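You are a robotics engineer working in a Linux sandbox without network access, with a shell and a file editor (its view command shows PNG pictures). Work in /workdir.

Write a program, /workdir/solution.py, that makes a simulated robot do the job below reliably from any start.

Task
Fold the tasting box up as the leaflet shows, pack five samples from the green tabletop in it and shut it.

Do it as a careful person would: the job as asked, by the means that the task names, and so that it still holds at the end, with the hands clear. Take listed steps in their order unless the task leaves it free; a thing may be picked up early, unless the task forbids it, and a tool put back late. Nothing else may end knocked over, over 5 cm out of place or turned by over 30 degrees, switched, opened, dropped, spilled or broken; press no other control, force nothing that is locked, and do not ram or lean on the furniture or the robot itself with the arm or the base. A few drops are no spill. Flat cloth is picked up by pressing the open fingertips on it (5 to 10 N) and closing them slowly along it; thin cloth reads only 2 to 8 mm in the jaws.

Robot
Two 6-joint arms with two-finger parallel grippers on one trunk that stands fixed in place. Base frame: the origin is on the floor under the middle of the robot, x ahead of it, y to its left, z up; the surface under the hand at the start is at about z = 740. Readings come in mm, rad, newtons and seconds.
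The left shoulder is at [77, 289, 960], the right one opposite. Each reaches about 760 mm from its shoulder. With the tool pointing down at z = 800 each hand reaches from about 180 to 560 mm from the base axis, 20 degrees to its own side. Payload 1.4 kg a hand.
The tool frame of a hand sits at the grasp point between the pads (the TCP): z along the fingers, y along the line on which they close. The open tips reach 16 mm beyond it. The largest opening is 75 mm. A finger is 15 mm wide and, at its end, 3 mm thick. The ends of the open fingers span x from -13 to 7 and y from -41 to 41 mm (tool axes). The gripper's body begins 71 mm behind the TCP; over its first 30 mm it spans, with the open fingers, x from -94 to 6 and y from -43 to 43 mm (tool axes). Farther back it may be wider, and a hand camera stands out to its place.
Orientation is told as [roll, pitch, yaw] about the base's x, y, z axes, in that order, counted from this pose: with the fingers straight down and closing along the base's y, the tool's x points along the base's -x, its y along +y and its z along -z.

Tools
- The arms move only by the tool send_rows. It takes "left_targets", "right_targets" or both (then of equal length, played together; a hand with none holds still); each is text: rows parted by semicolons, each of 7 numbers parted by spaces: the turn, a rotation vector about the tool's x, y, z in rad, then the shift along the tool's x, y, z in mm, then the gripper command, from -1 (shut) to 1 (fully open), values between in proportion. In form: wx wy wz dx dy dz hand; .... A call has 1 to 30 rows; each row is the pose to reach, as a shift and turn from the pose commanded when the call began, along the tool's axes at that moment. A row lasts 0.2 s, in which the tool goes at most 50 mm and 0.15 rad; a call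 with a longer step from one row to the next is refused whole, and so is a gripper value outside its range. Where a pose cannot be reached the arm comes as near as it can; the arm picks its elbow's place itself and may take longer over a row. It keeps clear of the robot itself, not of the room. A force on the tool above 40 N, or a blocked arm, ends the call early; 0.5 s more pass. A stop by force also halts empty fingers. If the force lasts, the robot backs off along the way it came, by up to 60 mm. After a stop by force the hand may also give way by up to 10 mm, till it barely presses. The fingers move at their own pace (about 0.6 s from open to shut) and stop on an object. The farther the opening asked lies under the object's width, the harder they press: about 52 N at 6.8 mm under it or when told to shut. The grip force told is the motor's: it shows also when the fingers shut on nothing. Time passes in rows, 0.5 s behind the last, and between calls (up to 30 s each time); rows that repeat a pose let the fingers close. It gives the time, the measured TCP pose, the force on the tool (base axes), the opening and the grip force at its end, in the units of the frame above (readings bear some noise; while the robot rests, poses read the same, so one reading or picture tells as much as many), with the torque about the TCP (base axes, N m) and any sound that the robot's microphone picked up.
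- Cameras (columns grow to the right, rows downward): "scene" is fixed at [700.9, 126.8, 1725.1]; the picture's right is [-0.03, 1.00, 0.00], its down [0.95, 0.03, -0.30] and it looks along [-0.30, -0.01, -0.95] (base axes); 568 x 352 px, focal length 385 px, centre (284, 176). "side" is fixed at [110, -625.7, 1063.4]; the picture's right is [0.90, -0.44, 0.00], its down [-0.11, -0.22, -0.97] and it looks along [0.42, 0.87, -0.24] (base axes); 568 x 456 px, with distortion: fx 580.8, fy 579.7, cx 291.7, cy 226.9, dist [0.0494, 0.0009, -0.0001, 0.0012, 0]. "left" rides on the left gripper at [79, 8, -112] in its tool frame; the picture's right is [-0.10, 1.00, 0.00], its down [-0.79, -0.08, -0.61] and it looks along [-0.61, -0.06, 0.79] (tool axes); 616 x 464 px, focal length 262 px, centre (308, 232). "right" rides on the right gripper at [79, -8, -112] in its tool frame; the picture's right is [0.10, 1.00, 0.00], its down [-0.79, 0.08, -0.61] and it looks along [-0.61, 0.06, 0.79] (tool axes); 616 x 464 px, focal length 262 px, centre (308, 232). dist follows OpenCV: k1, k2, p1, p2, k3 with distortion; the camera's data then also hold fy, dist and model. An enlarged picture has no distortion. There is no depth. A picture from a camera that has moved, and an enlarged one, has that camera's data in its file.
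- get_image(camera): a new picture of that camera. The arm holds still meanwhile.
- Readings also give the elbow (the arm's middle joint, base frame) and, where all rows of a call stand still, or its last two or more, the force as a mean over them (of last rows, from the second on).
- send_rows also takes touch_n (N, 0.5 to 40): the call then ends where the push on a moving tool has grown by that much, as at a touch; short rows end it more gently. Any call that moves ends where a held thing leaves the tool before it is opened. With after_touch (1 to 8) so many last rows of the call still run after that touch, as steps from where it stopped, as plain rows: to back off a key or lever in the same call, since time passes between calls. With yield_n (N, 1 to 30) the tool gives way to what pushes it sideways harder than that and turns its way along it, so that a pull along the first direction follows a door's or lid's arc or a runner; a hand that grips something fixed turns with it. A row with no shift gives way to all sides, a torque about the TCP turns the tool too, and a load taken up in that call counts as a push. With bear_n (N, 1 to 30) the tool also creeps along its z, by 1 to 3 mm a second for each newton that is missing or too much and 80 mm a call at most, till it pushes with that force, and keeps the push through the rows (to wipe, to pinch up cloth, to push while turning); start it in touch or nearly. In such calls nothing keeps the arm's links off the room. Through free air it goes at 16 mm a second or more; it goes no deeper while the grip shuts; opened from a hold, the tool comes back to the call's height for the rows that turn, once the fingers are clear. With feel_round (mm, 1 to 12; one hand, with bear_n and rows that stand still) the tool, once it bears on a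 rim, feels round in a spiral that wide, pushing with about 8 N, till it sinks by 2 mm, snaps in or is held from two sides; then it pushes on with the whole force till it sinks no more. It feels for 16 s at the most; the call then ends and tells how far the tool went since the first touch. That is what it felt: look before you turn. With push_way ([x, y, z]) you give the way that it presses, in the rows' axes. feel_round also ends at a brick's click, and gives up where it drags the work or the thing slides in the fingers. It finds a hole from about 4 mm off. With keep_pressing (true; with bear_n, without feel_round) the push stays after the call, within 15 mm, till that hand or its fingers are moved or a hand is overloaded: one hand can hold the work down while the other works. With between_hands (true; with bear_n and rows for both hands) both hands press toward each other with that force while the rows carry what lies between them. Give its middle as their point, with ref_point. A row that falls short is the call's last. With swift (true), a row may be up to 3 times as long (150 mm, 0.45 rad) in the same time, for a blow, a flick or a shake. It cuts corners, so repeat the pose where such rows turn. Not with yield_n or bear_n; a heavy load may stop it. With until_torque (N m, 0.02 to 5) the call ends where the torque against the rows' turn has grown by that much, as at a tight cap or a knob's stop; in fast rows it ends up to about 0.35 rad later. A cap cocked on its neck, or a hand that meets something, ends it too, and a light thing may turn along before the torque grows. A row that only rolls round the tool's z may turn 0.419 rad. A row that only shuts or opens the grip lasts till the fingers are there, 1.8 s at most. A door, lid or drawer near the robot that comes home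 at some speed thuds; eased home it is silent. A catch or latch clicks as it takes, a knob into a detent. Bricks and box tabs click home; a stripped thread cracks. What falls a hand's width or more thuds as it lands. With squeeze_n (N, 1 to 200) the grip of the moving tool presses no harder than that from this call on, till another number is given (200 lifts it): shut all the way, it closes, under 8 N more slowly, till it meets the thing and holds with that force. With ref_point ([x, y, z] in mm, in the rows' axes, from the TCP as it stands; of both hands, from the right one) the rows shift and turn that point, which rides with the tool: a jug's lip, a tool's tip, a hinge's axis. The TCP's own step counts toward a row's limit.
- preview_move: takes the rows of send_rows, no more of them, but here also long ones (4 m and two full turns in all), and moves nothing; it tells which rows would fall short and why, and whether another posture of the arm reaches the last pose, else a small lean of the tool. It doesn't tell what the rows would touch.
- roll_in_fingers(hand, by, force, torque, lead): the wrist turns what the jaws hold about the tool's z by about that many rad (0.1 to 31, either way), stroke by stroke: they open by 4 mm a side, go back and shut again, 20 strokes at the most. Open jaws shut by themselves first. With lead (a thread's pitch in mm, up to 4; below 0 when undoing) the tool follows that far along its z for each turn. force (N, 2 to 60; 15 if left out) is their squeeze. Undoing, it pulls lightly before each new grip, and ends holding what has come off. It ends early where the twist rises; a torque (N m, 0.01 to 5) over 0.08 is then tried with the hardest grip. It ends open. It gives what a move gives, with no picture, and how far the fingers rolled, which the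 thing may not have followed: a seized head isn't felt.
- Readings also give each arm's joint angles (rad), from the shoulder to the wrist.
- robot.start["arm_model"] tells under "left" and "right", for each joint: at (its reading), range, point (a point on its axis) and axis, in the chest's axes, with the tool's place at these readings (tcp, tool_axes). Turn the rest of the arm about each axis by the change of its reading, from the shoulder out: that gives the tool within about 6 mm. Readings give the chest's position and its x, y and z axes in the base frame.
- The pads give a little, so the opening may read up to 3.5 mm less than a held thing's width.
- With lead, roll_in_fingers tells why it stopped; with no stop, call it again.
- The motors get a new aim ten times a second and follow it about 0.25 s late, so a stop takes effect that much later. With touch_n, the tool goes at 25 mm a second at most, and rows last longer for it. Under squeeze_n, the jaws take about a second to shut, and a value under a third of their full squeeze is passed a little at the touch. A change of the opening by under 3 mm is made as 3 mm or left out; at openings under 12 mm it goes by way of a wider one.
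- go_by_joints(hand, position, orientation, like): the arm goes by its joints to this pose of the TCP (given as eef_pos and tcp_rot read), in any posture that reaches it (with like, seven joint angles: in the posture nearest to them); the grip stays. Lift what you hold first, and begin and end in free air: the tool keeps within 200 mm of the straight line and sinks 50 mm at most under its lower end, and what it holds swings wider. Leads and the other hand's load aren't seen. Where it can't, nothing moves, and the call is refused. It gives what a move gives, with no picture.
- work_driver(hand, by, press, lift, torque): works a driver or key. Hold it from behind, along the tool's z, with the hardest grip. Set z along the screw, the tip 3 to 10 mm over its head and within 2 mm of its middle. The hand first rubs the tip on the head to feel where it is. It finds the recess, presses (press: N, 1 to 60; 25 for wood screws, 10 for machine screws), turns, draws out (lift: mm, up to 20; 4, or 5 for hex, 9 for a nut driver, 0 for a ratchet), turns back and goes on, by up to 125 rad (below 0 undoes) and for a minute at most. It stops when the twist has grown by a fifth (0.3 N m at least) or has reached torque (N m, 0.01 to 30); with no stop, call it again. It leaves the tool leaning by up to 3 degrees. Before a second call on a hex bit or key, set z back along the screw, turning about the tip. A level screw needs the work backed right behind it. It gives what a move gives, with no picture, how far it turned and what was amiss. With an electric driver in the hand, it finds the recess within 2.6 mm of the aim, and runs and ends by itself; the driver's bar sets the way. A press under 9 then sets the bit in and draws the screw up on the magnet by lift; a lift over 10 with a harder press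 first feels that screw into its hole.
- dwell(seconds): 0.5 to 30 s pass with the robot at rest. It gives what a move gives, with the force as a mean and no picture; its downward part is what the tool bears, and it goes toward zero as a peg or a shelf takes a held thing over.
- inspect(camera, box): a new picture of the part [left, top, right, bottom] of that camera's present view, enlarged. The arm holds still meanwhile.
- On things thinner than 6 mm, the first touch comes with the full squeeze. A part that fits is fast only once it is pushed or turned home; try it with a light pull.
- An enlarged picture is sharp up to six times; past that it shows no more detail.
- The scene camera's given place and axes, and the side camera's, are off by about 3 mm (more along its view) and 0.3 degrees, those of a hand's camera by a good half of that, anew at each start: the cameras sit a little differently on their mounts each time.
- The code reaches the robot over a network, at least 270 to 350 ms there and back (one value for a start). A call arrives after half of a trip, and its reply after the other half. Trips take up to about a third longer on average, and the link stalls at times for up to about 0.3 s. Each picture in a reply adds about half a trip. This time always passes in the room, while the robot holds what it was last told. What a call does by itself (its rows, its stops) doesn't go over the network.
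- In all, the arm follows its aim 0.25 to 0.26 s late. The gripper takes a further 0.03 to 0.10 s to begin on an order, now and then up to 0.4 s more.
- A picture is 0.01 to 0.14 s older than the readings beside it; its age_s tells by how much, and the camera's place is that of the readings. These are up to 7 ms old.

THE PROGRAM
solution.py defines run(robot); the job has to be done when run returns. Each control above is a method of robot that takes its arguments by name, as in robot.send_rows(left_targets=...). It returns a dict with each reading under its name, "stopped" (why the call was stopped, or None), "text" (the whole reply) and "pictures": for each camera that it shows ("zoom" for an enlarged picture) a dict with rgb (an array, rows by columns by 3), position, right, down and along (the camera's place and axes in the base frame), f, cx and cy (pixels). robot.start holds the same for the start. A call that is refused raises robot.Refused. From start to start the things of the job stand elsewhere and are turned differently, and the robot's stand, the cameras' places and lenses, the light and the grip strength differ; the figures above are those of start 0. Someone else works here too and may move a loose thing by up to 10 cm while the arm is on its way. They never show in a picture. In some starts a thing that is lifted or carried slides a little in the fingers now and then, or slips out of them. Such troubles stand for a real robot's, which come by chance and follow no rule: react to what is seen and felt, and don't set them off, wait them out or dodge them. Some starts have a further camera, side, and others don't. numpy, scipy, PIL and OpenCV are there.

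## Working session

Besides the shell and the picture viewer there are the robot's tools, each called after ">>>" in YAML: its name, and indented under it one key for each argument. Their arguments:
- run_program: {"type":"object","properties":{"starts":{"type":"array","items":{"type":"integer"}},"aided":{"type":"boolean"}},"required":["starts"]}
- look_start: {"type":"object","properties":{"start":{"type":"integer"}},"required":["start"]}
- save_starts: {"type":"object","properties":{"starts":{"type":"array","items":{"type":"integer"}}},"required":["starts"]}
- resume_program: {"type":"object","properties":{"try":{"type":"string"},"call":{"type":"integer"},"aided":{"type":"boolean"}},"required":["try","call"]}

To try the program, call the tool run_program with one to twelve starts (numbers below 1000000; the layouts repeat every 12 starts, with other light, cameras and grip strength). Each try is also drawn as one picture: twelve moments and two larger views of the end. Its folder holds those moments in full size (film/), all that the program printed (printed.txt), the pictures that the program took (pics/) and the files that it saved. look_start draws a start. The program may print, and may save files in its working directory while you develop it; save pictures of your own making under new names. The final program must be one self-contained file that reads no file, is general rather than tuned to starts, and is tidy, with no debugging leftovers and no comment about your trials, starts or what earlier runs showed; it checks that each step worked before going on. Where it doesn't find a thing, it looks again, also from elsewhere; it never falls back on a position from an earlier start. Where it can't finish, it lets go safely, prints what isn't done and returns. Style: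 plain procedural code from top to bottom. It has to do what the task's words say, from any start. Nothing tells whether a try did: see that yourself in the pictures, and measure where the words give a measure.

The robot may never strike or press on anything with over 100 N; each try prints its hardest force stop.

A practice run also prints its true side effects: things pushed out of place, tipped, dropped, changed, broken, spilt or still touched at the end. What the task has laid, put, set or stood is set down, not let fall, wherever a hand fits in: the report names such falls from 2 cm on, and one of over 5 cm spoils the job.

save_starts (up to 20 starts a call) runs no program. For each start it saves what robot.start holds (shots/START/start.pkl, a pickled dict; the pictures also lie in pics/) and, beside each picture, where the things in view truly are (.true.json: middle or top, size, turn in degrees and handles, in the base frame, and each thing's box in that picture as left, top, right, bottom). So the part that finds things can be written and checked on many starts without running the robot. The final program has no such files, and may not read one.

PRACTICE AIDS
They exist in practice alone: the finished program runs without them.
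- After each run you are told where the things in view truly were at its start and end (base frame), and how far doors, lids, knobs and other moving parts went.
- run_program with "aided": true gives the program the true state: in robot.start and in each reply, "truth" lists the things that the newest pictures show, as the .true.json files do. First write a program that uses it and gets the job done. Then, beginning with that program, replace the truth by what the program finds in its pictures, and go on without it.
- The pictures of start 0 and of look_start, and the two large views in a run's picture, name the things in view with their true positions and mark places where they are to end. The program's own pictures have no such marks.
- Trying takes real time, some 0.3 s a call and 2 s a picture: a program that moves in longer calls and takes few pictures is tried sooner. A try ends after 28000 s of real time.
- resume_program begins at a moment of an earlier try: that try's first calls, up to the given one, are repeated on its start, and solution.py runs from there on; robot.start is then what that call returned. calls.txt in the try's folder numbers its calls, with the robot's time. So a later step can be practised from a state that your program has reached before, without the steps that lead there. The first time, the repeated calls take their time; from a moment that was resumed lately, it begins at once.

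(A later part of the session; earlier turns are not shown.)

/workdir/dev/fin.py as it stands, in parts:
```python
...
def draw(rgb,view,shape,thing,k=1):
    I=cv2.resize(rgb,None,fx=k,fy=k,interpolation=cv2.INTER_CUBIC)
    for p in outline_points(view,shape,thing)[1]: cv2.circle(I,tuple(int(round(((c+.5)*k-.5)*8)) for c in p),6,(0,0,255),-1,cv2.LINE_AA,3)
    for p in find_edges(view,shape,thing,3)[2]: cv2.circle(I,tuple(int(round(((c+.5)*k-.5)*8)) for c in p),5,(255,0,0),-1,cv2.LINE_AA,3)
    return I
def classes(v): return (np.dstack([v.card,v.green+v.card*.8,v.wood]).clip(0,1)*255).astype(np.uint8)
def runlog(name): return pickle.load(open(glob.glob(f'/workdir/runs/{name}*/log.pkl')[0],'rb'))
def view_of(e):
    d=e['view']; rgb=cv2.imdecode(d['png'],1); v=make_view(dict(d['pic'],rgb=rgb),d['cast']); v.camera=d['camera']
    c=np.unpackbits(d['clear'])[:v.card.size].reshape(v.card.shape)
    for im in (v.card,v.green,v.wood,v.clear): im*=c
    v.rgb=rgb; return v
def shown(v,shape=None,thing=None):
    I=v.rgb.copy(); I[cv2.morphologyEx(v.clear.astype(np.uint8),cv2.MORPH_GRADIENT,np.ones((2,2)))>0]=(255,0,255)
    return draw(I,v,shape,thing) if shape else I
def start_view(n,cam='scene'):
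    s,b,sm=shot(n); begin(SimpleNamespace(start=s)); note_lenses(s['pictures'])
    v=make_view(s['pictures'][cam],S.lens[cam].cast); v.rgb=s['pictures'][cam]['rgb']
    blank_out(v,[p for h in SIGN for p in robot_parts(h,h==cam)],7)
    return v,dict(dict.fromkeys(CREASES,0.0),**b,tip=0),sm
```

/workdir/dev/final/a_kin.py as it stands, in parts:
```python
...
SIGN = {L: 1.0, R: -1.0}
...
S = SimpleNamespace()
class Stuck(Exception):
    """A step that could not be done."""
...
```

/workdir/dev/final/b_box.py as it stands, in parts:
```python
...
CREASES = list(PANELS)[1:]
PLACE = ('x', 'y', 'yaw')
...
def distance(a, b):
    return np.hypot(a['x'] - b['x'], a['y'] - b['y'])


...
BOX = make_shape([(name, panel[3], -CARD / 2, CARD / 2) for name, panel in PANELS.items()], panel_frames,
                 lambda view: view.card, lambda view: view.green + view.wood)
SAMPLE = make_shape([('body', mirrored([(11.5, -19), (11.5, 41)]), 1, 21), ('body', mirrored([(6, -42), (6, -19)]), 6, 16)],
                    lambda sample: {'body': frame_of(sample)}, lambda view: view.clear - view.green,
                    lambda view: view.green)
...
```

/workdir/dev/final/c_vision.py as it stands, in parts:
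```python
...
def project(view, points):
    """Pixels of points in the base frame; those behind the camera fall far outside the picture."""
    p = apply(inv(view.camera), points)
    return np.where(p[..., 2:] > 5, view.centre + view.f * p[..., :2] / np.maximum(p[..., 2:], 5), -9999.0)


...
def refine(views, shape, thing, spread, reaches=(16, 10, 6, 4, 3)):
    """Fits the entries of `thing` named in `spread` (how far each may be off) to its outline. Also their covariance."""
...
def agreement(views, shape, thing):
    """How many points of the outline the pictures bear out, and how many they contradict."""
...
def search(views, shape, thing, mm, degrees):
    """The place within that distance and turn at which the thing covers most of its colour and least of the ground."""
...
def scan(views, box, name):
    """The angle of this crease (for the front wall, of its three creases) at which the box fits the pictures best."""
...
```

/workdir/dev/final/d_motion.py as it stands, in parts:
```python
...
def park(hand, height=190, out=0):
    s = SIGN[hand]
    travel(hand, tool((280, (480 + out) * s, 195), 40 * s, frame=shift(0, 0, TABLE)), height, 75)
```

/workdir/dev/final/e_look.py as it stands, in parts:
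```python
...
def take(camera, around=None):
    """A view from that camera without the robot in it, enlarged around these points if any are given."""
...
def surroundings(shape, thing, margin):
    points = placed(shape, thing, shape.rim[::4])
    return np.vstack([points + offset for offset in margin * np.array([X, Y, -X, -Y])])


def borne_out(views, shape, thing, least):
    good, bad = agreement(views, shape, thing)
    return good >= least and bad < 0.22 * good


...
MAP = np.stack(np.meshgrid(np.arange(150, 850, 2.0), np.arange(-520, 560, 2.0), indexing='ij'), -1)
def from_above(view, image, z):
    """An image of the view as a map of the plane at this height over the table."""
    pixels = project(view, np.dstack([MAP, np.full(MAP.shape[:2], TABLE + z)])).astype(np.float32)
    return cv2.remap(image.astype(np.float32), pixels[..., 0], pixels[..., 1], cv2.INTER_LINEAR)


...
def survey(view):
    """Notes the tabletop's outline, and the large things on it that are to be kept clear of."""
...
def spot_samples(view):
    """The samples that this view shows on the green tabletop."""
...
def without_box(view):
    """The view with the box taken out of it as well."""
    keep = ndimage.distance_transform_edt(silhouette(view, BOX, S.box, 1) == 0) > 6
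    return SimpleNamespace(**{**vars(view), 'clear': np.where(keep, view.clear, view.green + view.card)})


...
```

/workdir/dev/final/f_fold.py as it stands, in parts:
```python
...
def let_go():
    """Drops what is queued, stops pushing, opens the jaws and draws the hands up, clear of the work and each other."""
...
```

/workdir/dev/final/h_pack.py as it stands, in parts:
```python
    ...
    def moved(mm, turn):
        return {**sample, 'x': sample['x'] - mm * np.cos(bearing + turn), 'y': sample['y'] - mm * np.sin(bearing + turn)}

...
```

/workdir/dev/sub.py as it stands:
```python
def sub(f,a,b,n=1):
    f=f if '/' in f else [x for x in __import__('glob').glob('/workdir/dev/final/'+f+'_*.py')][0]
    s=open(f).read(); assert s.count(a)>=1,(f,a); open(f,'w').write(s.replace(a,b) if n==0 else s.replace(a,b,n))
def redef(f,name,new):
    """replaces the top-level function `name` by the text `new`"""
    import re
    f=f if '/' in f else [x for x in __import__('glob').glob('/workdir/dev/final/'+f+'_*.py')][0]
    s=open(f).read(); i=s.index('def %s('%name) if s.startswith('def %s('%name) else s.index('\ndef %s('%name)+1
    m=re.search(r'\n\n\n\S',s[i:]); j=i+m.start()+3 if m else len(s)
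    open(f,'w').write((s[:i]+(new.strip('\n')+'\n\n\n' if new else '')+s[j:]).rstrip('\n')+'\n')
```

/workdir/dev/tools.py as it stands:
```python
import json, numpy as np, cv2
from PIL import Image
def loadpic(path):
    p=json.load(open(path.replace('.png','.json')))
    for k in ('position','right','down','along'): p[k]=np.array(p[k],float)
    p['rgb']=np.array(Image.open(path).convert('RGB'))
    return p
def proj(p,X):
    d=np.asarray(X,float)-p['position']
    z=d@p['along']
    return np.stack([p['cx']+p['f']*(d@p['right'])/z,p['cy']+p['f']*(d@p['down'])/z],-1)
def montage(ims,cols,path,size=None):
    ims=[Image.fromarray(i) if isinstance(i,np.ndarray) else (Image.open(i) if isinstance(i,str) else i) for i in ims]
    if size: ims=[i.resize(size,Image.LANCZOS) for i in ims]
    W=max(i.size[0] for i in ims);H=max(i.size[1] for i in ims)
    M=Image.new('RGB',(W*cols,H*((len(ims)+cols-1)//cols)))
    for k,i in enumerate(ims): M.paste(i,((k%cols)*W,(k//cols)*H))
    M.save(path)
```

```bash
cd /workdir; cat > /tmp/e.py <<'E'
exec(open('/workdir/dev/sub.py').read())
redef('e','look','''
def fit_box(views, box, unsure):
    """The box as it fits these views best, near this guess; the creases in `unsure` may have any angle."""
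    free = [name for name in CREASES + ['tip'] if (box[name] > 1 or name in S.doubt) and name not in S.locked]
    spread = dict(dict.fromkeys(free, 4), x=12, y=12, yaw=5)
    box = refine(views, BOX, box, spread, (16, 10, 6))[0]
    for name in unsure:
        angles = scan(views, box, name)
        box.update(angles)
        spread.update(dict.fromkeys(angles, 8))
    return refine(views, BOX, box, spread, (8, 5, 3))[0]


def look(*hands, unsure=()):
    """Finds the box anew, by the scene camera and these hands' cameras. Tells how far it has moved."""
    views = [take(hand) for hand in hands]
    for attempt in range(3):
        if attempt == 2:
            let_go()
            for hand in SIGN:
                park(hand)
            views = []
        views.append(take('scene', surroundings(BOX, S.box, 130 if attempt else 30)))
        for mm, degrees in ((0, 0), (130, 40), (260, 90))[:attempt + 1]:
            box = fit_box(views, search(views, BOX, S.box, mm, degrees) if mm else S.box, unsure)
            if borne_out(views, BOX, box, 60) or borne_out(views[-1:], BOX, box, 120, 0.06):
                moved, S.box = distance(box, S.box), box
                return moved
    raise Stuck('the box was lost from sight')
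''')
sub('e','''def borne_out(views, shape, thing, least):
    good, bad = agreement(views, shape, thing)
    return good >= least and bad < 0.22 * good''','''def borne_out(views, shape, thing, least, against=0.22):
    good, bad = agreement(views, shape, thing)
    return good >= least and bad < against * good''')
E
python3 /tmp/e.py; cat > /tmp/a.py <<'E'
exec(open('/workdir/dev/fin.py').read())
import os
def fb(v):
    for degrees in (45,180):
        box = search([v], BOX, dict(dict.fromkeys(CREASES, 0.0), x=430, y=90, yaw=0, tip=0), 260, degrees)
        box = refine([v], BOX, box, dict(x=20, y=20, z=15, yaw=6), (8, 5, 3, 3))[0]
        if borne_out([v],BOX,box,120): break
    return box,degrees
if sys.argv[1]=='0':
  for name in ('062_start33','062_start32'):
    for e in runlog(name)['log']:
        if 'view' in e and e['view']['cam']=='scene':
            v=view_of(e); b,d=fb(v); print(name,e['n'],d,[round(b[k]) for k in PLACE],agreement([v],BOX,b))
N=sorted(int(x) for x in os.listdir('/workdir/shots'))[int(sys.argv[1])::2]
for n in N:
    v,tb,sm=start_view(n); b,d=fb(v); a=agreement([v],BOX,b)
    if distance(b,tb)>14 or d>45 or a[1]>.12*a[0]: print(n,d,round(distance(b,tb)),round(b['yaw']-tb['yaw']),a)
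E
(python3 /tmp/a.py 0 & python3 /tmp/a.py 1; wait)
```

```text
062_start33 2 45 [447, 102, 17] (546, 5)
062_start33 4 45 [447, 102, 17] (544, 6)
062_start33 6 45 [447, 102, 17] (546, 6)
062_start32 2 45 [462, 30, -5] (457, 13)
062_start32 3 45 [462, 30, -5] (479, 31)
062_start32 4 45 [462, 30, -5] (423, 29)
062_start32 34 45 [462, 30, -5] (455, 14)
062_start32 36 45 [462, 30, -5] (454, 14)
062_start32 38 45 [462, 30, -5] (454, 15)
```

```bash
cd /workdir; cut -c1-250 runs/062_start26/verb.txt | tail -12; cat dev/final/d_motion.py
```

```text
  85 table edge 186.0 left 424.0
  92   #39 find_samples r[ -57 -319  231] e[0 3 1] F[5 1 3] w75.0 N0 | TRUE [([327.0, 119.0, 741.0], 11.0, 0)] 
  92 samples [[238, -130, 22], [335, -148, 16], [509, -99, 0], [455, -118, -2], [427, -178, 4], [480, -122, -5], [539, -103, -5]]
 153 #66 send_rows  {'left hand out of reach, approached as far as the arm can': 'row 9 (row 9: the arm would meet the other arm; short by 13.0 mm and 0.122 rad)'}
 160   #67 let_go l[-42 -83 208] e[  0 -10  -2] F[-2  8 -3] w75.0 N0 | TRUE [([327.0, 119.0, 741.0], 11.0, 0)] 
 166 blank x=323 y=127 yaw=11
 166 table edge 186.0 left 424.0
 174   #73 find_samples r[ -56 -321  230] e[1 1 0] F[5 1 3] w75.0 N0 | TRUE [([327.0, 119.0, 741.0], 11.0, 0)] 
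 174 samples [[238, -130, 21], [335, -148, 16], [509, -99, 0], [455, -118, -2], [428, -179, 4], [481, -123, -5], [541, -104, -6]]
 235 #100 send_rows  {'left hand out of reach, approached as far as the arm can': 'row 9 (row 9: the arm would meet the other arm; short by 12.0 mm and 0.122 rad)'}
 239 STUCK a pose was out of reach
 242   #101 let_go l[-43 -83 206] e[  0 -10  -3] F[-3  8 -3] w75.0 N0 | TRUE [([327.0, 119.0, 741.0], 11.0, 0)] 
# ---------------------------------------------------------------- moving
# Rows are queued for each arm and then played together. Each command lies beyond the pose that is wanted
# by what the joints' friction and the wanted push will take up in the soft joints.

STIFFNESS = np.array([80, 80, 80, 10, 10, 10.0])
FRICTION = np.array([5, 7.3, 7.2, 9, 9.3, 10.8]) / 1000
FRICTION_PER_LOAD, SAG_PER_LOAD = 0.11, np.array([0, 0, 0.05, 0.02, 0, 0])
CORNERS = np.vstack(hand_parts(75))


class Halted(Stuck):
    """A move that ended early or cannot be made."""


def begin(robot):
    S.robot, S.reply, S.arm, S.heard, S.grip, S.picked = robot, robot.start, {}, '', None, None
    for hand in SIGN:
        command = read_pose(robot.start, hand)
        S.arm[hand] = SimpleNamespace(command=command, errors=USUAL_ERRORS, width=75.0,
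                                      mount=inv(command) @ camera_pose(robot.start['pictures'][hand]))
        forget_rows(hand)
        S.arm[hand].lost = False


def forget_rows(hand):
    arm = S.arm[hand]
    arm.command = read_pose(S.reply, hand)
    arm.aim, arm.joints, arm.rows, arm.lost = here(hand), joints_now(hand)[0], [], True
    arm.push, arm.slip, arm.trim = np.zeros(6), np.zeros(6), np.zeros(3)


def joints_now(hand):
    """The joint readings, and the way each motor pulls (-1 to 1)."""
    q = solve_joints(hand, read_pose(S.reply, hand))[0]
    return q, np.tanh((solve_joints(hand, S.arm[hand].command)[0] - q) / 0.005)


def here(hand):
    return true_tool(hand, *joints_now(hand))


def opening(hand):
    return S.reply[hand + '_gripper_width']


def room_behind(T):
    """How far a hand in this pose stays ahead of the robot's trunk."""
    x, _, z = apply(T, CORNERS).T
    return (x - np.interp(z, (820, 875, 910), (174, 166, 129))).min()


def reachable(hand, T, margin=0.03):
    q, spare = joints_for(hand, T)
    return spare > margin and room_behind(chain(hand, q)[0]) > 100 * margin


def wrench(T, force, point):
    """A force at a point (both in the base frame) as force and torque at the TCP of pose T."""
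    return np.r_[force, np.cross(point - T[:3, 3], force)]


def glide(hand, T=None, mm=30, rad=0.13, push=None, width=None, rows=1, at=TIP):
    """Queues a straight move of the tool's point `at`, in steps of mm and rad, building up a force there or a wrench."""
    arm = S.arm[hand]
    T = arm.aim if T is None else T
    push = np.zeros(6) if push is None else wrench(T, push, apply(T, at)) if len(push) == 3 else push
    arm.width = arm.width if width is None else width
    count = max(rows, steps(arm.aim, T, mm, rad))
    for part in np.arange(1, count + 1) / count:
        q, margin = joints_for(hand, shift(arm.trim) @ blend(arm.aim, T, part, at))
        if margin < -0.02:
            raise Halted(f'the {hand} hand cannot reach there')
        arm.slip, arm.joints = np.clip(arm.slip + (q - arm.joints) / 0.004, -1, 1), q
        torques, weight = jacobian(hand, q).T @ (arm.push + (push - arm.push) * part) / 1000, weight_torques(hand, q)
        friction = FRICTION + FRICTION_PER_LOAD * np.abs(weight - torques) / STIFFNESS - arm.errors[12:18] / 1000
        command = chain(hand, q + friction * arm.slip + (torques - SAG_PER_LOAD * weight) / STIFFNESS)[0]
        last, command = last_row(hand), shift(max(0, -room_behind(command)), 0, 0) @ command
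        pieces = steps(last, command, 48, 0.145)
        arm.rows += [(blend(last, command, (k + 1) / pieces), arm.width) for k in range(pieces)]
    arm.aim, arm.push = T, push


def last_row(hand):
    arm = S.arm[hand]
    return arm.rows[-1][0] if arm.rows else arm.command


def wait(hand, count, width=None):
    arm = S.arm[hand]
    arm.width = arm.width if width is None else width
    arm.rows += [(last_row(hand), arm.width)] * count


def together():
    """Makes the rows that are queued next begin at the same time for both hands."""
    count = max(len(arm.rows) for arm in S.arm.values())
    for hand, arm in S.arm.items():
        wait(hand, count - len(arm.rows))


def play(squeeze=None):
    """Sends all queued rows."""
    while any(arm.rows for arm in S.arm.values()):
        arms = {hand: arm for hand, arm in S.arm.items() if arm.rows}
        count, call = min(30, max(len(arm.rows) for arm in arms.values())), {}
        for hand, arm in arms.items():
            rows, arm.rows = (arm.rows + arm.rows[-1:] * count)[:count], arm.rows[count:]
            moves = [(inv(arm.command) @ T, np.clip(width / 37.5 - 1, -1, 1)) for T, width in rows]
            call[hand + '_targets'] = ';'.join(' '.join(f'{x:.5f}' for x in (*turn_vector(T), *T[:3, 3], grip))
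                                               for T, grip in moves)
            arm.command = rows[-1][0]
        S.reply = S.robot.send_rows(**call, **({'squeeze_n': squeeze} if squeeze else {}))
        S.heard += str(S.reply.get('heard', ''))
        if S.reply['stopped'] or any('out of reach' in key for key in S.reply):
            for hand in S.arm if S.reply['stopped'] else arms:
                forget_rows(hand)
            raise Halted(S.reply['stopped'] or 'a pose was out of reach')


def dwell(seconds):
    play()
    S.reply = S.robot.dwell(seconds=seconds)


def settle(hand):
    """In free air: trims the commands till the readings show the fingertips at their aim."""
    arm = S.arm[hand]
    for _ in range(4):
        wait(hand, 2)
        play()
        miss = apply(arm.aim, TIP) - apply(here(hand), TIP)
        if np.linalg.norm(miss) < 2.5 or joints_for(hand, shift(arm.trim + miss) @ arm.aim)[1] < 0.01:
            return
        arm.trim = arm.trim + 0.7 * miss
        glide(hand)


def tip_height(T):
    return apply(T, TIP)[2] - TABLE


def rise(hand, height, mm=25):
    """Queues a move straight up, or as far up as the arm gets, till the fingertips are that high."""
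    start = S.arm[hand].aim
    for up in np.arange(height - tip_height(start), 0, -10):
        if joints_for(hand, shift(0, 0, up) @ start)[1] > 0.03:
            return glide(hand, shift(0, 0, up) @ start, mm)


def regain(hand):
    """After a halt the commanded pose is unknown: commands the present one anew."""
    arm = S.arm[hand]
    play()
    command = chain(hand, joints_for(hand, arm.aim)[0])[0]
    S.reply = S.robot.go_by_joints(hand=hand, position=command[:3, 3].tolist(),
                                   orientation=Rotation.from_matrix(command[:3, :3] @ DOWN).as_euler('xyz').tolist())
    arm.command, arm.slip, arm.lost = command, np.zeros(6), False


def swing(hand, T, width=None):
    """Queues a move by the joints, along which the fingertips sink no lower than on a straight line."""
    start = S.arm[hand].aim
    a, (b, margin) = joints_for(hand, start)[0], joints_for(hand, T)
    if margin < -0.02:
        raise Halted(f'the {hand} hand cannot reach there')
    count = max(steps(start, T, 42, 0.135), int(np.abs(b - a).max() / 0.135) + 1)
    for part in np.arange(1, count + 1) / count:
        P = true_tool(hand, a + (b - a) * part)
        up = max(0, tip_height(start) * (1 - part) + tip_height(T) * part - tip_height(P))
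        clear = shift(max(0, min(30, room_behind(start), room_behind(T)) - room_behind(P)), 0, up) @ P
        glide(hand, clear if joints_for(hand, clear)[1] > 0 else P, 50, 0.15, width=width)
    S.arm[hand].aim = T


def travel(hand, T, height=90, width=None):
    """Queues a move to T through free air, with the fingertips at least that high on the way."""
    rise(hand, height)
    S.arm[hand].trim = np.zeros(3)
    if S.arm[hand].lost:
        regain(hand)
    over = next((P for P in (shift(0, 0, up) @ T for up in np.arange(height - tip_height(T), 0, -10))
                 if joints_for(hand, P)[1] > 0.02), T)
    swing(hand, over, width)
    if over is not T:
        glide(hand, T)


def leaning(yaw, lean):
    """A tool that points down, turned by yaw, with its top leaning by (x, y) degrees."""
    return Rotation.from_rotvec([-lean[1], lean[0], 0], degrees=True).as_matrix() @ rot(Z, np.radians(yaw)) @ DOWN


def tool(point, yaw=0, lean=(0, 0), at=TIP, frame=None):
    """The pose with the tool's point `at` on a point of the box's frame."""
    return (frame_of(S.box) if frame is None else frame) @ pose(leaning(yaw, lean), point) @ shift(-np.asarray(at))


def lean_to_reach(hand, pose_for, least=0):
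    """The least lean toward the robot, in degrees, at which the hand reaches pose_for(lean) with some to spare."""
    return next((lean for lean in range(least, 46, 2) if reachable(hand, pose_for(lean), 0.06)), least)


def hovering(hand, T, by):
    """The pose T shifted by this vector, and leaning toward the arm's base as far as is needed to reach it."""
    tip = apply(T, TIP)
    axis = np.cross(tip - arm_base(hand), Z)

    def leant(lean):
        return shift(by) @ turn_about(tip, axis / np.linalg.norm(axis), lean) @ T

    return leant(lean_to_reach(hand, leant))


def way(*vector):
    """A vector along the box's axes, in the base frame."""
    return frame_of(S.box)[:3, :3] @ vector


def park(hand, height=190, out=0):
    s = SIGN[hand]
    travel(hand, tool((280, (480 + out) * s, 195), 40 * s, frame=shift(0, 0, TABLE)), height, 75)
```

```bash
cd /workdir; cat dev/final/h_pack.py; cat dev/x.py
```

```text
# ---------------------------------------------------------------- packing

def in_tray(u):
    x, y, _ = apply(frame_of(S.box), (u, 2, 0))
    return dict(x=x, y=y, yaw=S.box['yaw'])


def points_around(sample):
    """The outlines of everything else on the table and in the tray."""
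    box, others = placed(BOX, S.box, BOX.rim), [other for other in S.samples if other is not sample]
    return np.vstack([S.fixtures, box[box[:, 2] < TABLE + 60, :2]]
                     + [placed(SAMPLE, other, SAMPLE.rim)[:, :2] for other in others + [in_tray(u) for u in S.packed]])


def across(frame, u, v, z, lean):
    """The right hand's jaws across a sample that lies along the frame's v."""
    return tool((u, v, z), 90, (-lean, -22), frame=frame)


def plan_grasp(sample, others, spare=0):
    """The hand's pose, its opening and the fingertips' height for picking this sample up, or None if it can't be."""
    frame = frame_of({**sample, 'yaw': (sample['yaw'] + 135) % 180 - 135})
    u, v, _ = apply(inv(frame), np.c_[others, 0 * others[:, 0]]).T
    gaps = np.array([(s * u)[(np.abs(v) < 24) & (s * u > 0)].min(initial=99) - 12.5 for s in (NEAR, FAR)])
    near, far = np.clip((gaps - 7) / 2, 4, 15)
    for lean in sorted(range(spare - 14, 15 - spare, 2), key=abs) if gaps.min() > 11 + spare else ():
        z = max(8, 5.5 + (25 + near + far) / 2 * np.sin(np.radians(abs(lean))))
        if all(reachable(R, across(frame, (far - near) / 2, 0, z + up, lean), 0.07) for up in (0, 70)):
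            return across(frame, (far - near) / 2, 0, z, lean), 25 + near + far, z
    return None


def lies_in_tray(sample):
    u, v, _ = apply(inv(frame_of(S.box)), (sample['x'], sample['y'], 0))
    return abs(u) < SIDE_U and abs(v) < WALL_V


def tray_view():
    """The right hand's view of the tray, with card for the ground and without the samples that are packed."""
    view = take(R)
    blank_out(view, [placed(SAMPLE, in_tray(u + 3), SAMPLE.rim) for u in S.packed], 3)
    view.green = view.green + view.card
    return view


def fit_sample(view, near):
    found = refine([view], SAMPLE, near, dict(x=8, y=8, yaw=8), (10, 6, 4, 3))[0]
    return found if borne_out([view], SAMPLE, found, 12) else None


def look_at_sample(sample):
    """Sets the sample's place right by the right hand's camera."""
    view = tray_view() if lies_in_tray(sample) else take(R)
    found = fit_sample(view, search([view], SAMPLE, sample, 16, 12))
    if not found:
        S.samples = []
        raise Halted('the sample is not where it was')
    sample.update(found)


def look_into_tray():
    """Looks for a sample that has slipped into the tray. It is to be set down anew, unless the jaws don't fit round it."""
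    travel(R, tool((-35, -10, 130), 0, (-10, 0)), 130, 75)
    view = tray_view()
    guesses = [search([view], SAMPLE, {**in_tray(u), 'yaw': S.box['yaw'] + turn}, 30, 45) for u in (-45, 0, 45) for turn in (0, 90)]
    fits = [fit_sample(view, {**guess, 'yaw': guess['yaw'] + turn}) for guess in guesses for turn in (0, 180)]
    sample = max((fit for fit in fits if fit and lies_in_tray(fit)), default=None,
                 key=lambda fit: np.subtract(*agreement([view], SAMPLE, fit)))
    if sample and plan_grasp(sample, points_around(sample), -4):
        S.samples.append(sample)
    elif sample:
        S.packed.append(apply(inv(frame_of(S.box)), (sample['x'], sample['y'], 0))[0])
    return sample is not None


def dislodge(views):
    """Sweeps the shut fingers through whatever stands or leans on the open tabletop, so that it comes to lie flat."""
    def swept(heading, mm, up=0):
        point = foot + mm * np.array([np.cos(np.radians(heading)), np.sin(np.radians(heading))])
        return hovering(R, tool((*point, height), (heading + 90) % 180 - 90, (-15, 0), frame=shift(0, 0, TABLE)), up * Z)

    def room(heading):
        return (tree.query([apply(swept(heading, mm), TIP)[:2] for mm in (-50, -25, 25, 50, 100)])[0].min()
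                * all(reachable(R, swept(heading, mm, up)) for mm in (-50, 35) for up in (0, 60)))

    votes = sum(from_above(view, view.clear - 3 * view.green - view.card, 6) for view in views)
    labels = ndimage.label(large_parts(S.open_table & (votes > 1.5), 4, 120))[0]
    if not labels.any():
        raise Stuck('a sample was not found')
    foot, tree = MAP[labels == 1 + np.bincount(labels.ravel())[1:].argmax()].mean(0), cKDTree(points_around(None))
    S.sweeps += 1
    height = 36 if S.sweeps % 2 else 12
    heading = max(range(0, 360, 15), key=room)
    travel(R, swept(heading, -50, 60), 110, 0)
    glide(R, swept(heading, -50), 15)
    settle(R)
    glide(R, swept(heading, 35), 8)
    rise(R, 110, 15)


def drag(sample):
    """Presses the shut fingers on a sample that is too far off or too crowded, and draws it to a free place."""
    def on_top(place, z):
        def leant(lean, z):
            point = (place['x'], place['y']) + max(0, lean) / 5 * outward
            return tool((*point, z), np.degrees(bearing) - 90, -lean * outward, frame=shift(0, 0, TABLE))

        return leant(next((lean for lean in sorted(range(-30, 64), key=abs)
                           if all(reachable(R, leant(lean, z), 0.05) for z in (22, 50))), 64), z)

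    def moved(mm, turn):
        return {**sample, 'x': sample['x'] - mm * np.cos(bearing + turn), 'y': sample['y'] - mm * np.sin(bearing + turn)}

    def room(place):
        return tree.query(placed(SAMPLE, place, SAMPLE.rim[::2])[:, :2])[0].min()

    others = points_around(sample)
    tree, bearing = cKDTree(others), np.arctan2(sample['y'] - arm_base(R)[1], sample['x'] - arm_base(R)[0])
    least, outward = min(8, room(sample) - 1), np.array([np.cos(bearing), np.sin(bearing)])
    ways = ((mm, turn) for mm in range(30, 260, 15) for turn in np.radians((0, 20, -20, 45, -45, 90, -90, 135, -135, 180)))
    length, turn = next(((mm, turn) for mm, turn in ways if within_table([moved(mm, turn)[key] for key in 'xy']) > 50
                         and plan_grasp(moved(mm, turn), others, 6)
                         and all(room(moved(part, turn)) > least for part in range(10, mm + 15, 10))), (0, 0))
    if not length:
        S.samples = []
        raise Halted('there is no free way for a sample')
    travel(R, on_top(sample, 50), 70, 0)
    look_at_sample(sample)
    glide(R, on_top(sample, 36), 10)
    settle(R)
    glide(R, on_top(sample, 24), 3)
    glide(R, push=-7 * Z, rows=3)
    for mm in range(15, length + 1, 15):
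        wait(R, 1)
        play()
        if tip_height(here(R)) < 11:
            break
        glide(R, on_top(moved(mm, turn), 24), 6, push=-np.array([4 * np.cos(bearing + turn), 4 * np.sin(bearing + turn), 7]))
    wait(R, 2)
    glide(R, rows=2)
    rise(R, 80, 15)
    play()
    S.samples = []


def holds_sample():
    play()
    return 17 < opening(R) < 31


def put_back():
    """Sets a sample that is still in the fingers down where it was picked up."""
    T, S.picked = S.picked, None
    if holds_sample():
        travel(R, shift(0, 0, 25) @ T, 78)
        glide(R, shift(0, 0, 3) @ T, 6)
        wait(R, 2)


def box_has_moved():
    """Whether the scene camera sees the table where the box should be."""
    view = take('scene', surroundings(BOX, S.box, 30))
    pixels = project(view, placed(BOX, S.box, BOX.inside))
    return values(BOX.is_ground(view), pixels).sum() > 0.09 * values(view.clear, pixels).sum()


def put_in(z):
    """Lowers the sample into the farthest free place in the tray, and lets go. Tells whether it was held till then."""
    def at(u, z):
        lean = lean_to_reach(R, lambda lean: across(frame_of(S.box), slot, 2, 80, lean), slot // 12)
        return across(frame_of(S.box), u, 2, z, lean)

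    slot = max(range(62, -62, -1), key=lambda u: min([29] + [max(taken - u, u - taken - 10) for taken in S.packed]))
    rise(R, z + 72, 18)
    wait(R, 2)
    for checked in range(3):
        travel(R, at(slot - 8, z + 70), z + 70)
        if not holds_sample():
            return False
        if checked == 2 or not box_has_moved():
            break
        travel(R, hovering(R, S.picked, 75 * Z), z + 70)
        look()
        if S.picked is None:
            return False
    glide(R, at(slot - 8, z + 32), 14)
    settle(R)
    glide(R, at(slot - 8, z + 4), 6)
    if not holds_sample():
        return False
    glide(R, at(slot, z + 4), 4)
    wait(R, 1)
    wait(R, 3, 31)
    S.packed.append(slot)
    return True


def take_stock():
    """Finds the samples that are still to be packed, wherever they have got to."""
    park(R, 80)
    look()
    missing = 5 - len(S.packed)
    views = find_samples(missing)
    if len(S.samples) < missing and not look_into_tray() and not S.samples:
        dislodge(views)


def pack_one():
    S.doubt = ()
    if not S.samples:
        return take_stock()
    sample = min(S.samples, key=lambda s: (not lies_in_tray(s), plan_grasp(s, points_around(s)) is None, s['x']))
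    plan = plan_grasp(sample, points_around(sample), -4 * lies_in_tray(sample))
    if plan:
        travel(R, shift(0, 0, 45) @ plan[0], 78, plan[1])
        if not lies_in_tray(sample):
            look()
        look_at_sample(sample)
        plan = plan_grasp(sample, points_around(sample), -4 - 3 * lies_in_tray(sample))
    if not plan:
        return drag(sample)
    T, width, z = plan
    glide(R, shift(0, 0, 28) @ T, 12, width=width)
    settle(R)
    glide(R, T, 7)
    wait(R, 1)
    wait(R, 6, 0)
    play(25)
    rest, S.samples, S.picked = [other for other in S.samples if other is not sample], [], T
    if holds_sample() and put_in(z):
        S.samples = rest
    else:
        print('A sample was missed or has slipped; looking again')
        wait(R, 3, min(width, opening(R) + 12))
    S.picked = None
    rise(R, 78, 20)
    play(200)


def pack_samples():
    S.samples, S.sweeps = [], 0
    persist('packing the samples', lambda: len(S.packed) == 5, pack_one, 28)


# ---------------------------------------------------------------- step 8: shutting the lid

def outside(name, r, **angles):
    """The point on the outer face of the lid or flap, r from its crease, and the way into it, in the box's frame."""
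    frame = inv(frame_of(S.box)) @ panel_frames({**S.box, **angles})[name]
    return apply(frame, PANELS[name][1] + (0, r, -CARD / 2)), frame[:3, 2]


def behind_lid(back, lid, off=0, farther=0):
    """The left hand with its upper fingertip on the lid, or that far off it, and the way in which it pushes."""
    r, lean = (np.interp(back + lid, (55, 100, 125, 145, 165), table) for table in ((60, 54, 52, 50, 47), (57, 53, 52, 49, 43)))
    point, inward = outside('lid', r + farther, back=back, lid=lid)
    return tool(point - off * inward, 0, (-12, lean), fingertip(-1, 64)), way(*inward)


def push_lid(back, lid, force, rows=4):
    T, inward = behind_lid(back, lid)
    glide(L, T, push=force * inward, rows=rows, at=fingertip(-1, 64))


def poke(point, force=(0, 0, 0), mm=20, rows=1):
    """The right hand's shut fingers go to this point from the front."""
    glide(R, tool(point, 0, (-10, -45)), mm, push=way(*force), rows=rows)


def swing_lid():
    """The left hand pushes the back wall up and the lid over, against the right hand at the front wall."""
    back, lid = S.box['back'], S.box['lid']
    travel(R, tool((0, -105, 60), 0, (-10, -45)), 78, 0)
    travel(L, behind_lid(back, lid, 50, 60)[0], 130, 64)
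    if look(L, R) > 15:
        raise Halted('the box has moved')
    glide(L, behind_lid(back, lid, 18, 50)[0])
    glide(L, behind_lid(back, lid, 12)[0], 15)
    poke((0, -92, 25))
    settle(L)
    settle(R)
    poke((0, -80, 25), mm=4)
    together()
    for b, l, force in ((58, 15, 1.5), (72, 18, 2), (90, 20, 3), (91, 35, 3.5), (91, 48, 3.5)):
        if b + l > back + lid:
            push_lid(max(b, back), max(l, lid), force)
    together()
    for stop in ((0, -105, 45), (0, -130, 120)):
        poke(stop)


def curl_flap(rest):
    """The right fingers come down on the flap round the lid's crease, curl it under and lead it into the tray."""
    def on_flap(lid, flap, force, rows=2):
        point, inward = outside('flap', 30, back=90, lid=lid, flap=flap)
        poke(point, force * inward, 10, rows)

    poke((0, -85, 180))
    on_flap(35, rest, 0)
    settle(R)
    for lid in (45, 55, 65):
        on_flap(lid, rest, 0.5)
    for flap in np.linspace(rest, 104, 6)[1:]:
        on_flap(66, flap, 1 + 0.07 * (flap - rest))
    together()
    for lid in (70, 74):
        on_flap(lid, 105, 4.5, 4)
        push_lid(91, lid, 4)
        together()


def tuck_flap():
    """While the left hand bears on the lid, the right one pushes the flap's edge off the front wall and inside it."""
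    push_lid(91, 80, 4)
    together()
    poke((0, -85, 64))
    settle(R)
    poke((0, -70, 61), mm=4)
    for v, force in ((-66, 4), (-63, 6)):
        poke((0, v, 61), (0, force, 0), rows=2)
        wait(R, 2)
    together()
    push_lid(91, 83, 4)
    together()
    poke((0, -85, 66), rows=3)
    poke((0, -130, 105))
    together()
    glide(L, rows=2)
    glide(L, S.arm[L].aim @ shift(0, 0, -60), 15)


def press_seam():
    """Presses the lid down till the fingertips rest on the front wall as well. Tells whether it went down."""
    def at(z):
        return tool((0, -65, z), 90, (-lean, 0))

    lean = lean_to_reach(R, lambda lean: tool((0, -65, 105), 90, (-lean, 0)))
    travel(R, at(100), 100, 0)
    settle(R)
    for z, force in ((72, 0), (54, 5)):
        glide(R, at(z), 4, push=-force * Z)
        wait(R, 3)
        play()
        down = tip_height(here(R)) < z + 7
        if not down:
            break
    glide(R, rows=2)
    rise(R, 110, 15)
    return down


def work_on_lid():
    S.doubt, S.set['lid'] = ('back', 'lid'), False
    if S.box['back'] + S.box['lid'] < 155:
        swing_lid()
        curl_flap(S.box['flap'])
    rest, S.box = S.box['flap'], {**S.box, 'back': 88, 'lid': 84, 'flap': 88}
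    tuck_flap()
    park(L, 130)
    look(unsure=S.doubt)
    if S.box['back'] + S.box['lid'] < 155:
        S.box['flap'] = min(rest, 56)
    elif press_seam():
        S.set['lid'], S.box['lid'] = True, 90
    park(R, 110)
    look(unsure=('lid',))


def shut_lid():
    persist('shutting the lid', lambda: S.set.get('lid') and S.box['lid'] > 78, work_on_lid)
# experiment: staged drops, to practise the recovery
_put_in, _count = put_in, [0]
def put_in(z):
    _count[0] += 1
    seed = int(abs(sum(S.robot.start['left_eef_pos'])) * 10); rng = np.random.default_rng(seed + _count[0])
    mode = {2: seed % 3, 5: 3 + seed // 3 % 2}.get(_count[0]) if len(S.packed) < 4 or _count[0] < 5 else None
    if len(S.packed) == 4 and not getattr(S, 'staged', 0): S.staged, mode = 1, 3 + seed // 3 % 2
    elif mode is not None and mode > 2: mode = None
    if mode is None: return _put_in(z)
    u = 54 - 29 * len(S.packed); rise(R, 80); B = frame_of(S.box)
    if mode == 0: T = tool((u + rng.uniform(-25, 0), rng.uniform(-20, 10), 78), 90 + rng.uniform(-20, 20), (-5, -22))
    if mode == 1: T = tool((u + 20, -125, 78), 90 + rng.uniform(-30, 30), (-5, -22))
    if mode == 2: T = tool((u, -68 + rng.uniform(-10, 15), 78), 90, (-5, -22))
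    if mode == 3: T = tool((u, -45, 75), 90, (-lean_to_reach(R, lambda b: tool((u, -45, 110), 90, (-b, 20))), 20))
    if mode == 4:
        T = next((P for P in (tool((a, -290, 66), 90, (-b, 66)) for b in (0, 15, 30) for a in (0, -50, 40)) if reachable(R, P) and room_around({**S.box, 'y': S.box['y'] - 110}) > 0 and within_table(P[:2, 3]) > 30
                  and cKDTree(S.fixtures).query(P[:2, 3])[0] > 60), tool((u, 0, 78), 90, (-5, -22)))
    if not reachable(R, T): print('skipped', mode); return _put_in(z)
    travel(R, T, 110 if mode > 2 else 80); wait(R, 2); play()
    if mode == 3: glide(R, shift(0, 0, -28) @ T, 8); wait(R, 2)
    wait(R, 4, 40); rise(R, 120); wait(R, 3, 0); play(); print('STAGED', mode, end=' '); say('STAGED', mode, truth())
    return False
```

```bash
cd /workdir; head -8 runs/062_start26/verb.txt | cut -c1-200; cat > /tmp/a.py <<'E'
exec(open('/workdir/dev/fin.py').read())
v,box,sm=start_view(26); print(sm)
g=[e for e in runlog('062_start26')['log'] if 'view' in e][:5]
print([(e['n'],e['view']['cam']) for e in g])
V=[view_of(e) for e in g]; S.box=g[2]['view']['box']; survey(V[0])
T=[]
for v in V[2:5]:
    I=shown(v); f=spot_samples(without_box(v)); print([[round(a[k]) for k in PLACE]+[agreement([v],SAMPLE,a)] for a in f])
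    for a in f: I=draw(I,v,SAMPLE,a)
    T.append(np.vstack([cv2.resize(x,(568,380)) for x in (I,classes(v))]))
cv2.imwrite('/tmp/m.png',np.hstack(T)[...,::-1])
E
python3 /tmp/a.py
```

```text
   4 blank x=323 y=127 yaw=11
   4 table edge 186.0 left 424.0
  11   #5 find_samples r[ -57 -320  232] e[0 2 2] F[5 2 4] w75.0 N0 | TRUE [([327.0, 119.0, 741.0], 11.0, 0)] 
  11 samples [[238, -130, 22], [335, -148, 16], [455, -118, -2], [510, -99, 1], [427, -179, 4], [480, -123, -5], [539, -103, -5]]
  72 #32 send_rows  {'left hand out of reach, approached as far as the arm can': 'row 9 (row 9: the arm would meet the other arm; short by 10.0 mm and 0.105 rad)'}
  79   #33 let_go l[-43 -86 208] e[ -1 -10  -1] F[-3  8 -2] w75.0 N0 | TRUE [([327.0, 119.0, 741.0], 11.0, 0)] 
  85 blank x=323 y=127 yaw=11
  85 table edge 186.0 left 424.0
[(242.0, -139.0, -70.0), (339.0, -158.0, -73.0), (410.0, -180.0, -86.0), (460.0, -127.0, -93.0), (515.0, -108.0, -90.0)]
[(2, 'scene'), (3, 'scene'), (4, 'scene'), (6, 'scene'), (7, 'right')]
[[238, -130, 22, (42, 1)], [509, -100, 2, (46, 0)], [335, -148, 16, (41, 0)], [455, -118, -2, (47, 0)]]
[[238, -130, 22, (43, 0)], [335, -149, 16, (41, 0)], [509, -100, 1, (45, 1)], [455, -118, -2, (46, 0)]]
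[[427, -179, 4, (44, 0)], [480, -123, -5, (39, 0)], [539, -103, -5, (40, 1)], [352, -156, 18, (29, 0)]]
```

View /tmp/m.png

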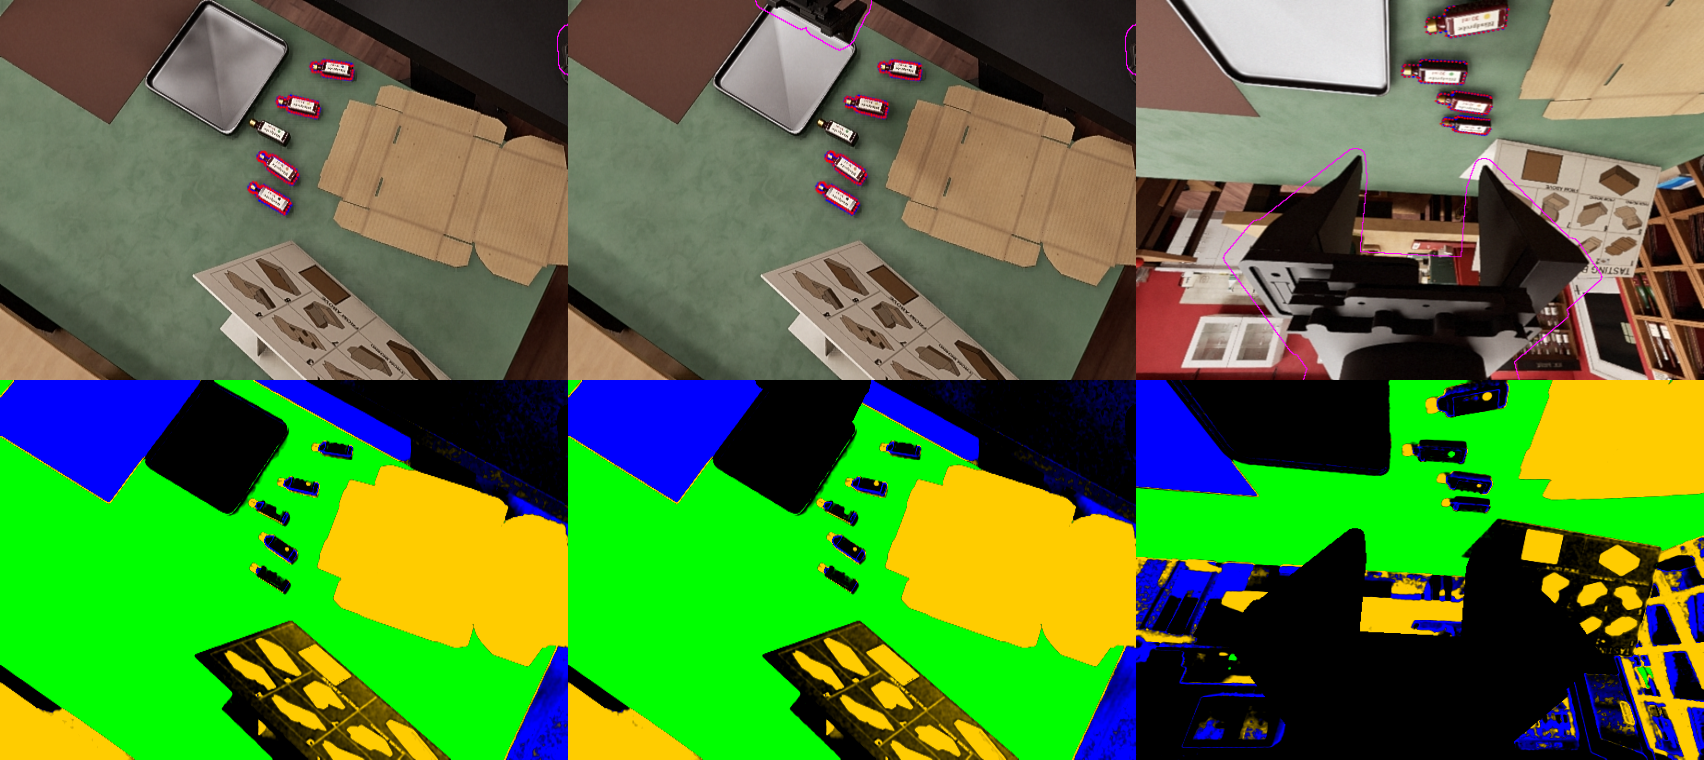

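```bash
cd /workdir; cat > /tmp/a.py <<'E'
exec(open('/workdir/dev/fin.py').read())
g=[e for e in runlog('062_start26')['log'] if 'view' in e][:5]
V=[view_of(e) for e in g]; S.box=g[2]['view']['box']; V[0].camera=V[2].camera; survey(V[0])
view=without_box(V[2])
ground = from_above(view, view.green + view.card, 14)
other = from_above(view, view.clear, 14) - ground
a, b = np.meshgrid(*[np.arange(-60, 61, 2.0)] * 2, indexing='ij')
i,j=int((405-150)/2),int((-172+520)/2)
for yaw in np.radians((-10,0,10)):
        u, v = np.abs(a * np.cos(yaw) + b * np.sin(yaw)), np.abs(b * np.cos(yaw) - a * np.sin(yaw))
        core, ring = (u < 10) & (v < 30), (u < 26) & (v < 58) & ((u > 19) | (v > 50))
        inside, around = cv2.filter2D(other, -1, core / core.sum()), cv2.filter2D(ground, -1, ring / ring.sum())
        s=(inside+around)[i-6:i+7,j-8:j+9]; k=np.unravel_index(s.argmax(),s.shape); k=(i-6+k[0],j-8+k[1]); print(MAP[k],inside[k],around[k],S.covered[k])
I=np.dstack([other,ground,S.covered]).clip(0,1)[20:220,90:260]
cv2.imwrite('/tmp/m.png',cv2.resize((I*255).astype(np.uint8),None,fx=3,fy=3)[...,::-1])
E
python3 /tmp/a.py
```

```text
[ 406. -156.] 0.77983683 0.98855096 False
[ 404. -156.] 0.8807131 0.9945549 False
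[ 404. -156.] 0.8260873 0.99184245 False
```

View /tmp/m.png

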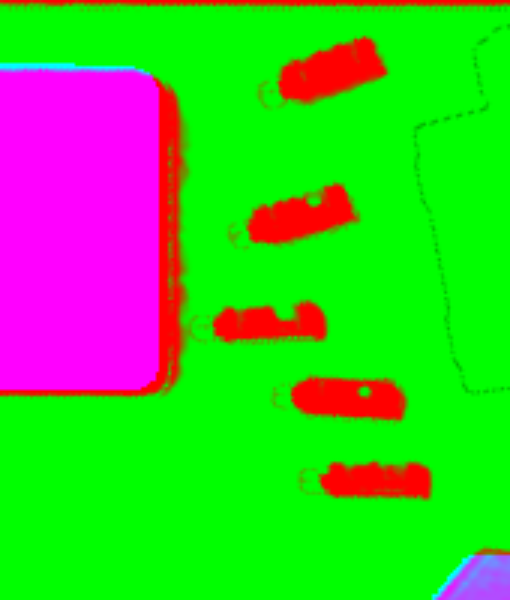

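```bash
cd /workdir; cat >> /tmp/a.py <<'E'
for turn in (0,180):
    f=refine([view], SAMPLE, dict(x=404,y=-156,yaw=turn), dict(x=10, y=10, yaw=10), (6, 4, 3))[0]; print(f,agreement([view],SAMPLE,f))
    if turn==0: I=draw(V[2].rgb,view,SAMPLE,f,6); p=project(view,np.array([[404,-160,750.]]))[0]
C=cv2.resize(classes(view),None,fx=6,fy=6); x,y=(p*6).astype(int)
cv2.imwrite('/tmp/m.png',np.hstack([J[y-200:y+200,x-250:x+250] for J in (I,C)])[...,::-1])
E
python3 /tmp/a.py
```

```text
[ 406. -156.] 0.77983683 0.98855096 False
[ 404. -156.] 0.8807131 0.9945549 False
[ 404. -156.] 0.8260873 0.99184245 False
{'x': 403.65539142194064, 'y': -154.07087843115707, 'yaw': 5.167394007646574} (26, 11)
{'x': 402.1486791991354, 'y': -152.22876521123436, 'yaw': 180.66252108131994} (26, 14)
```

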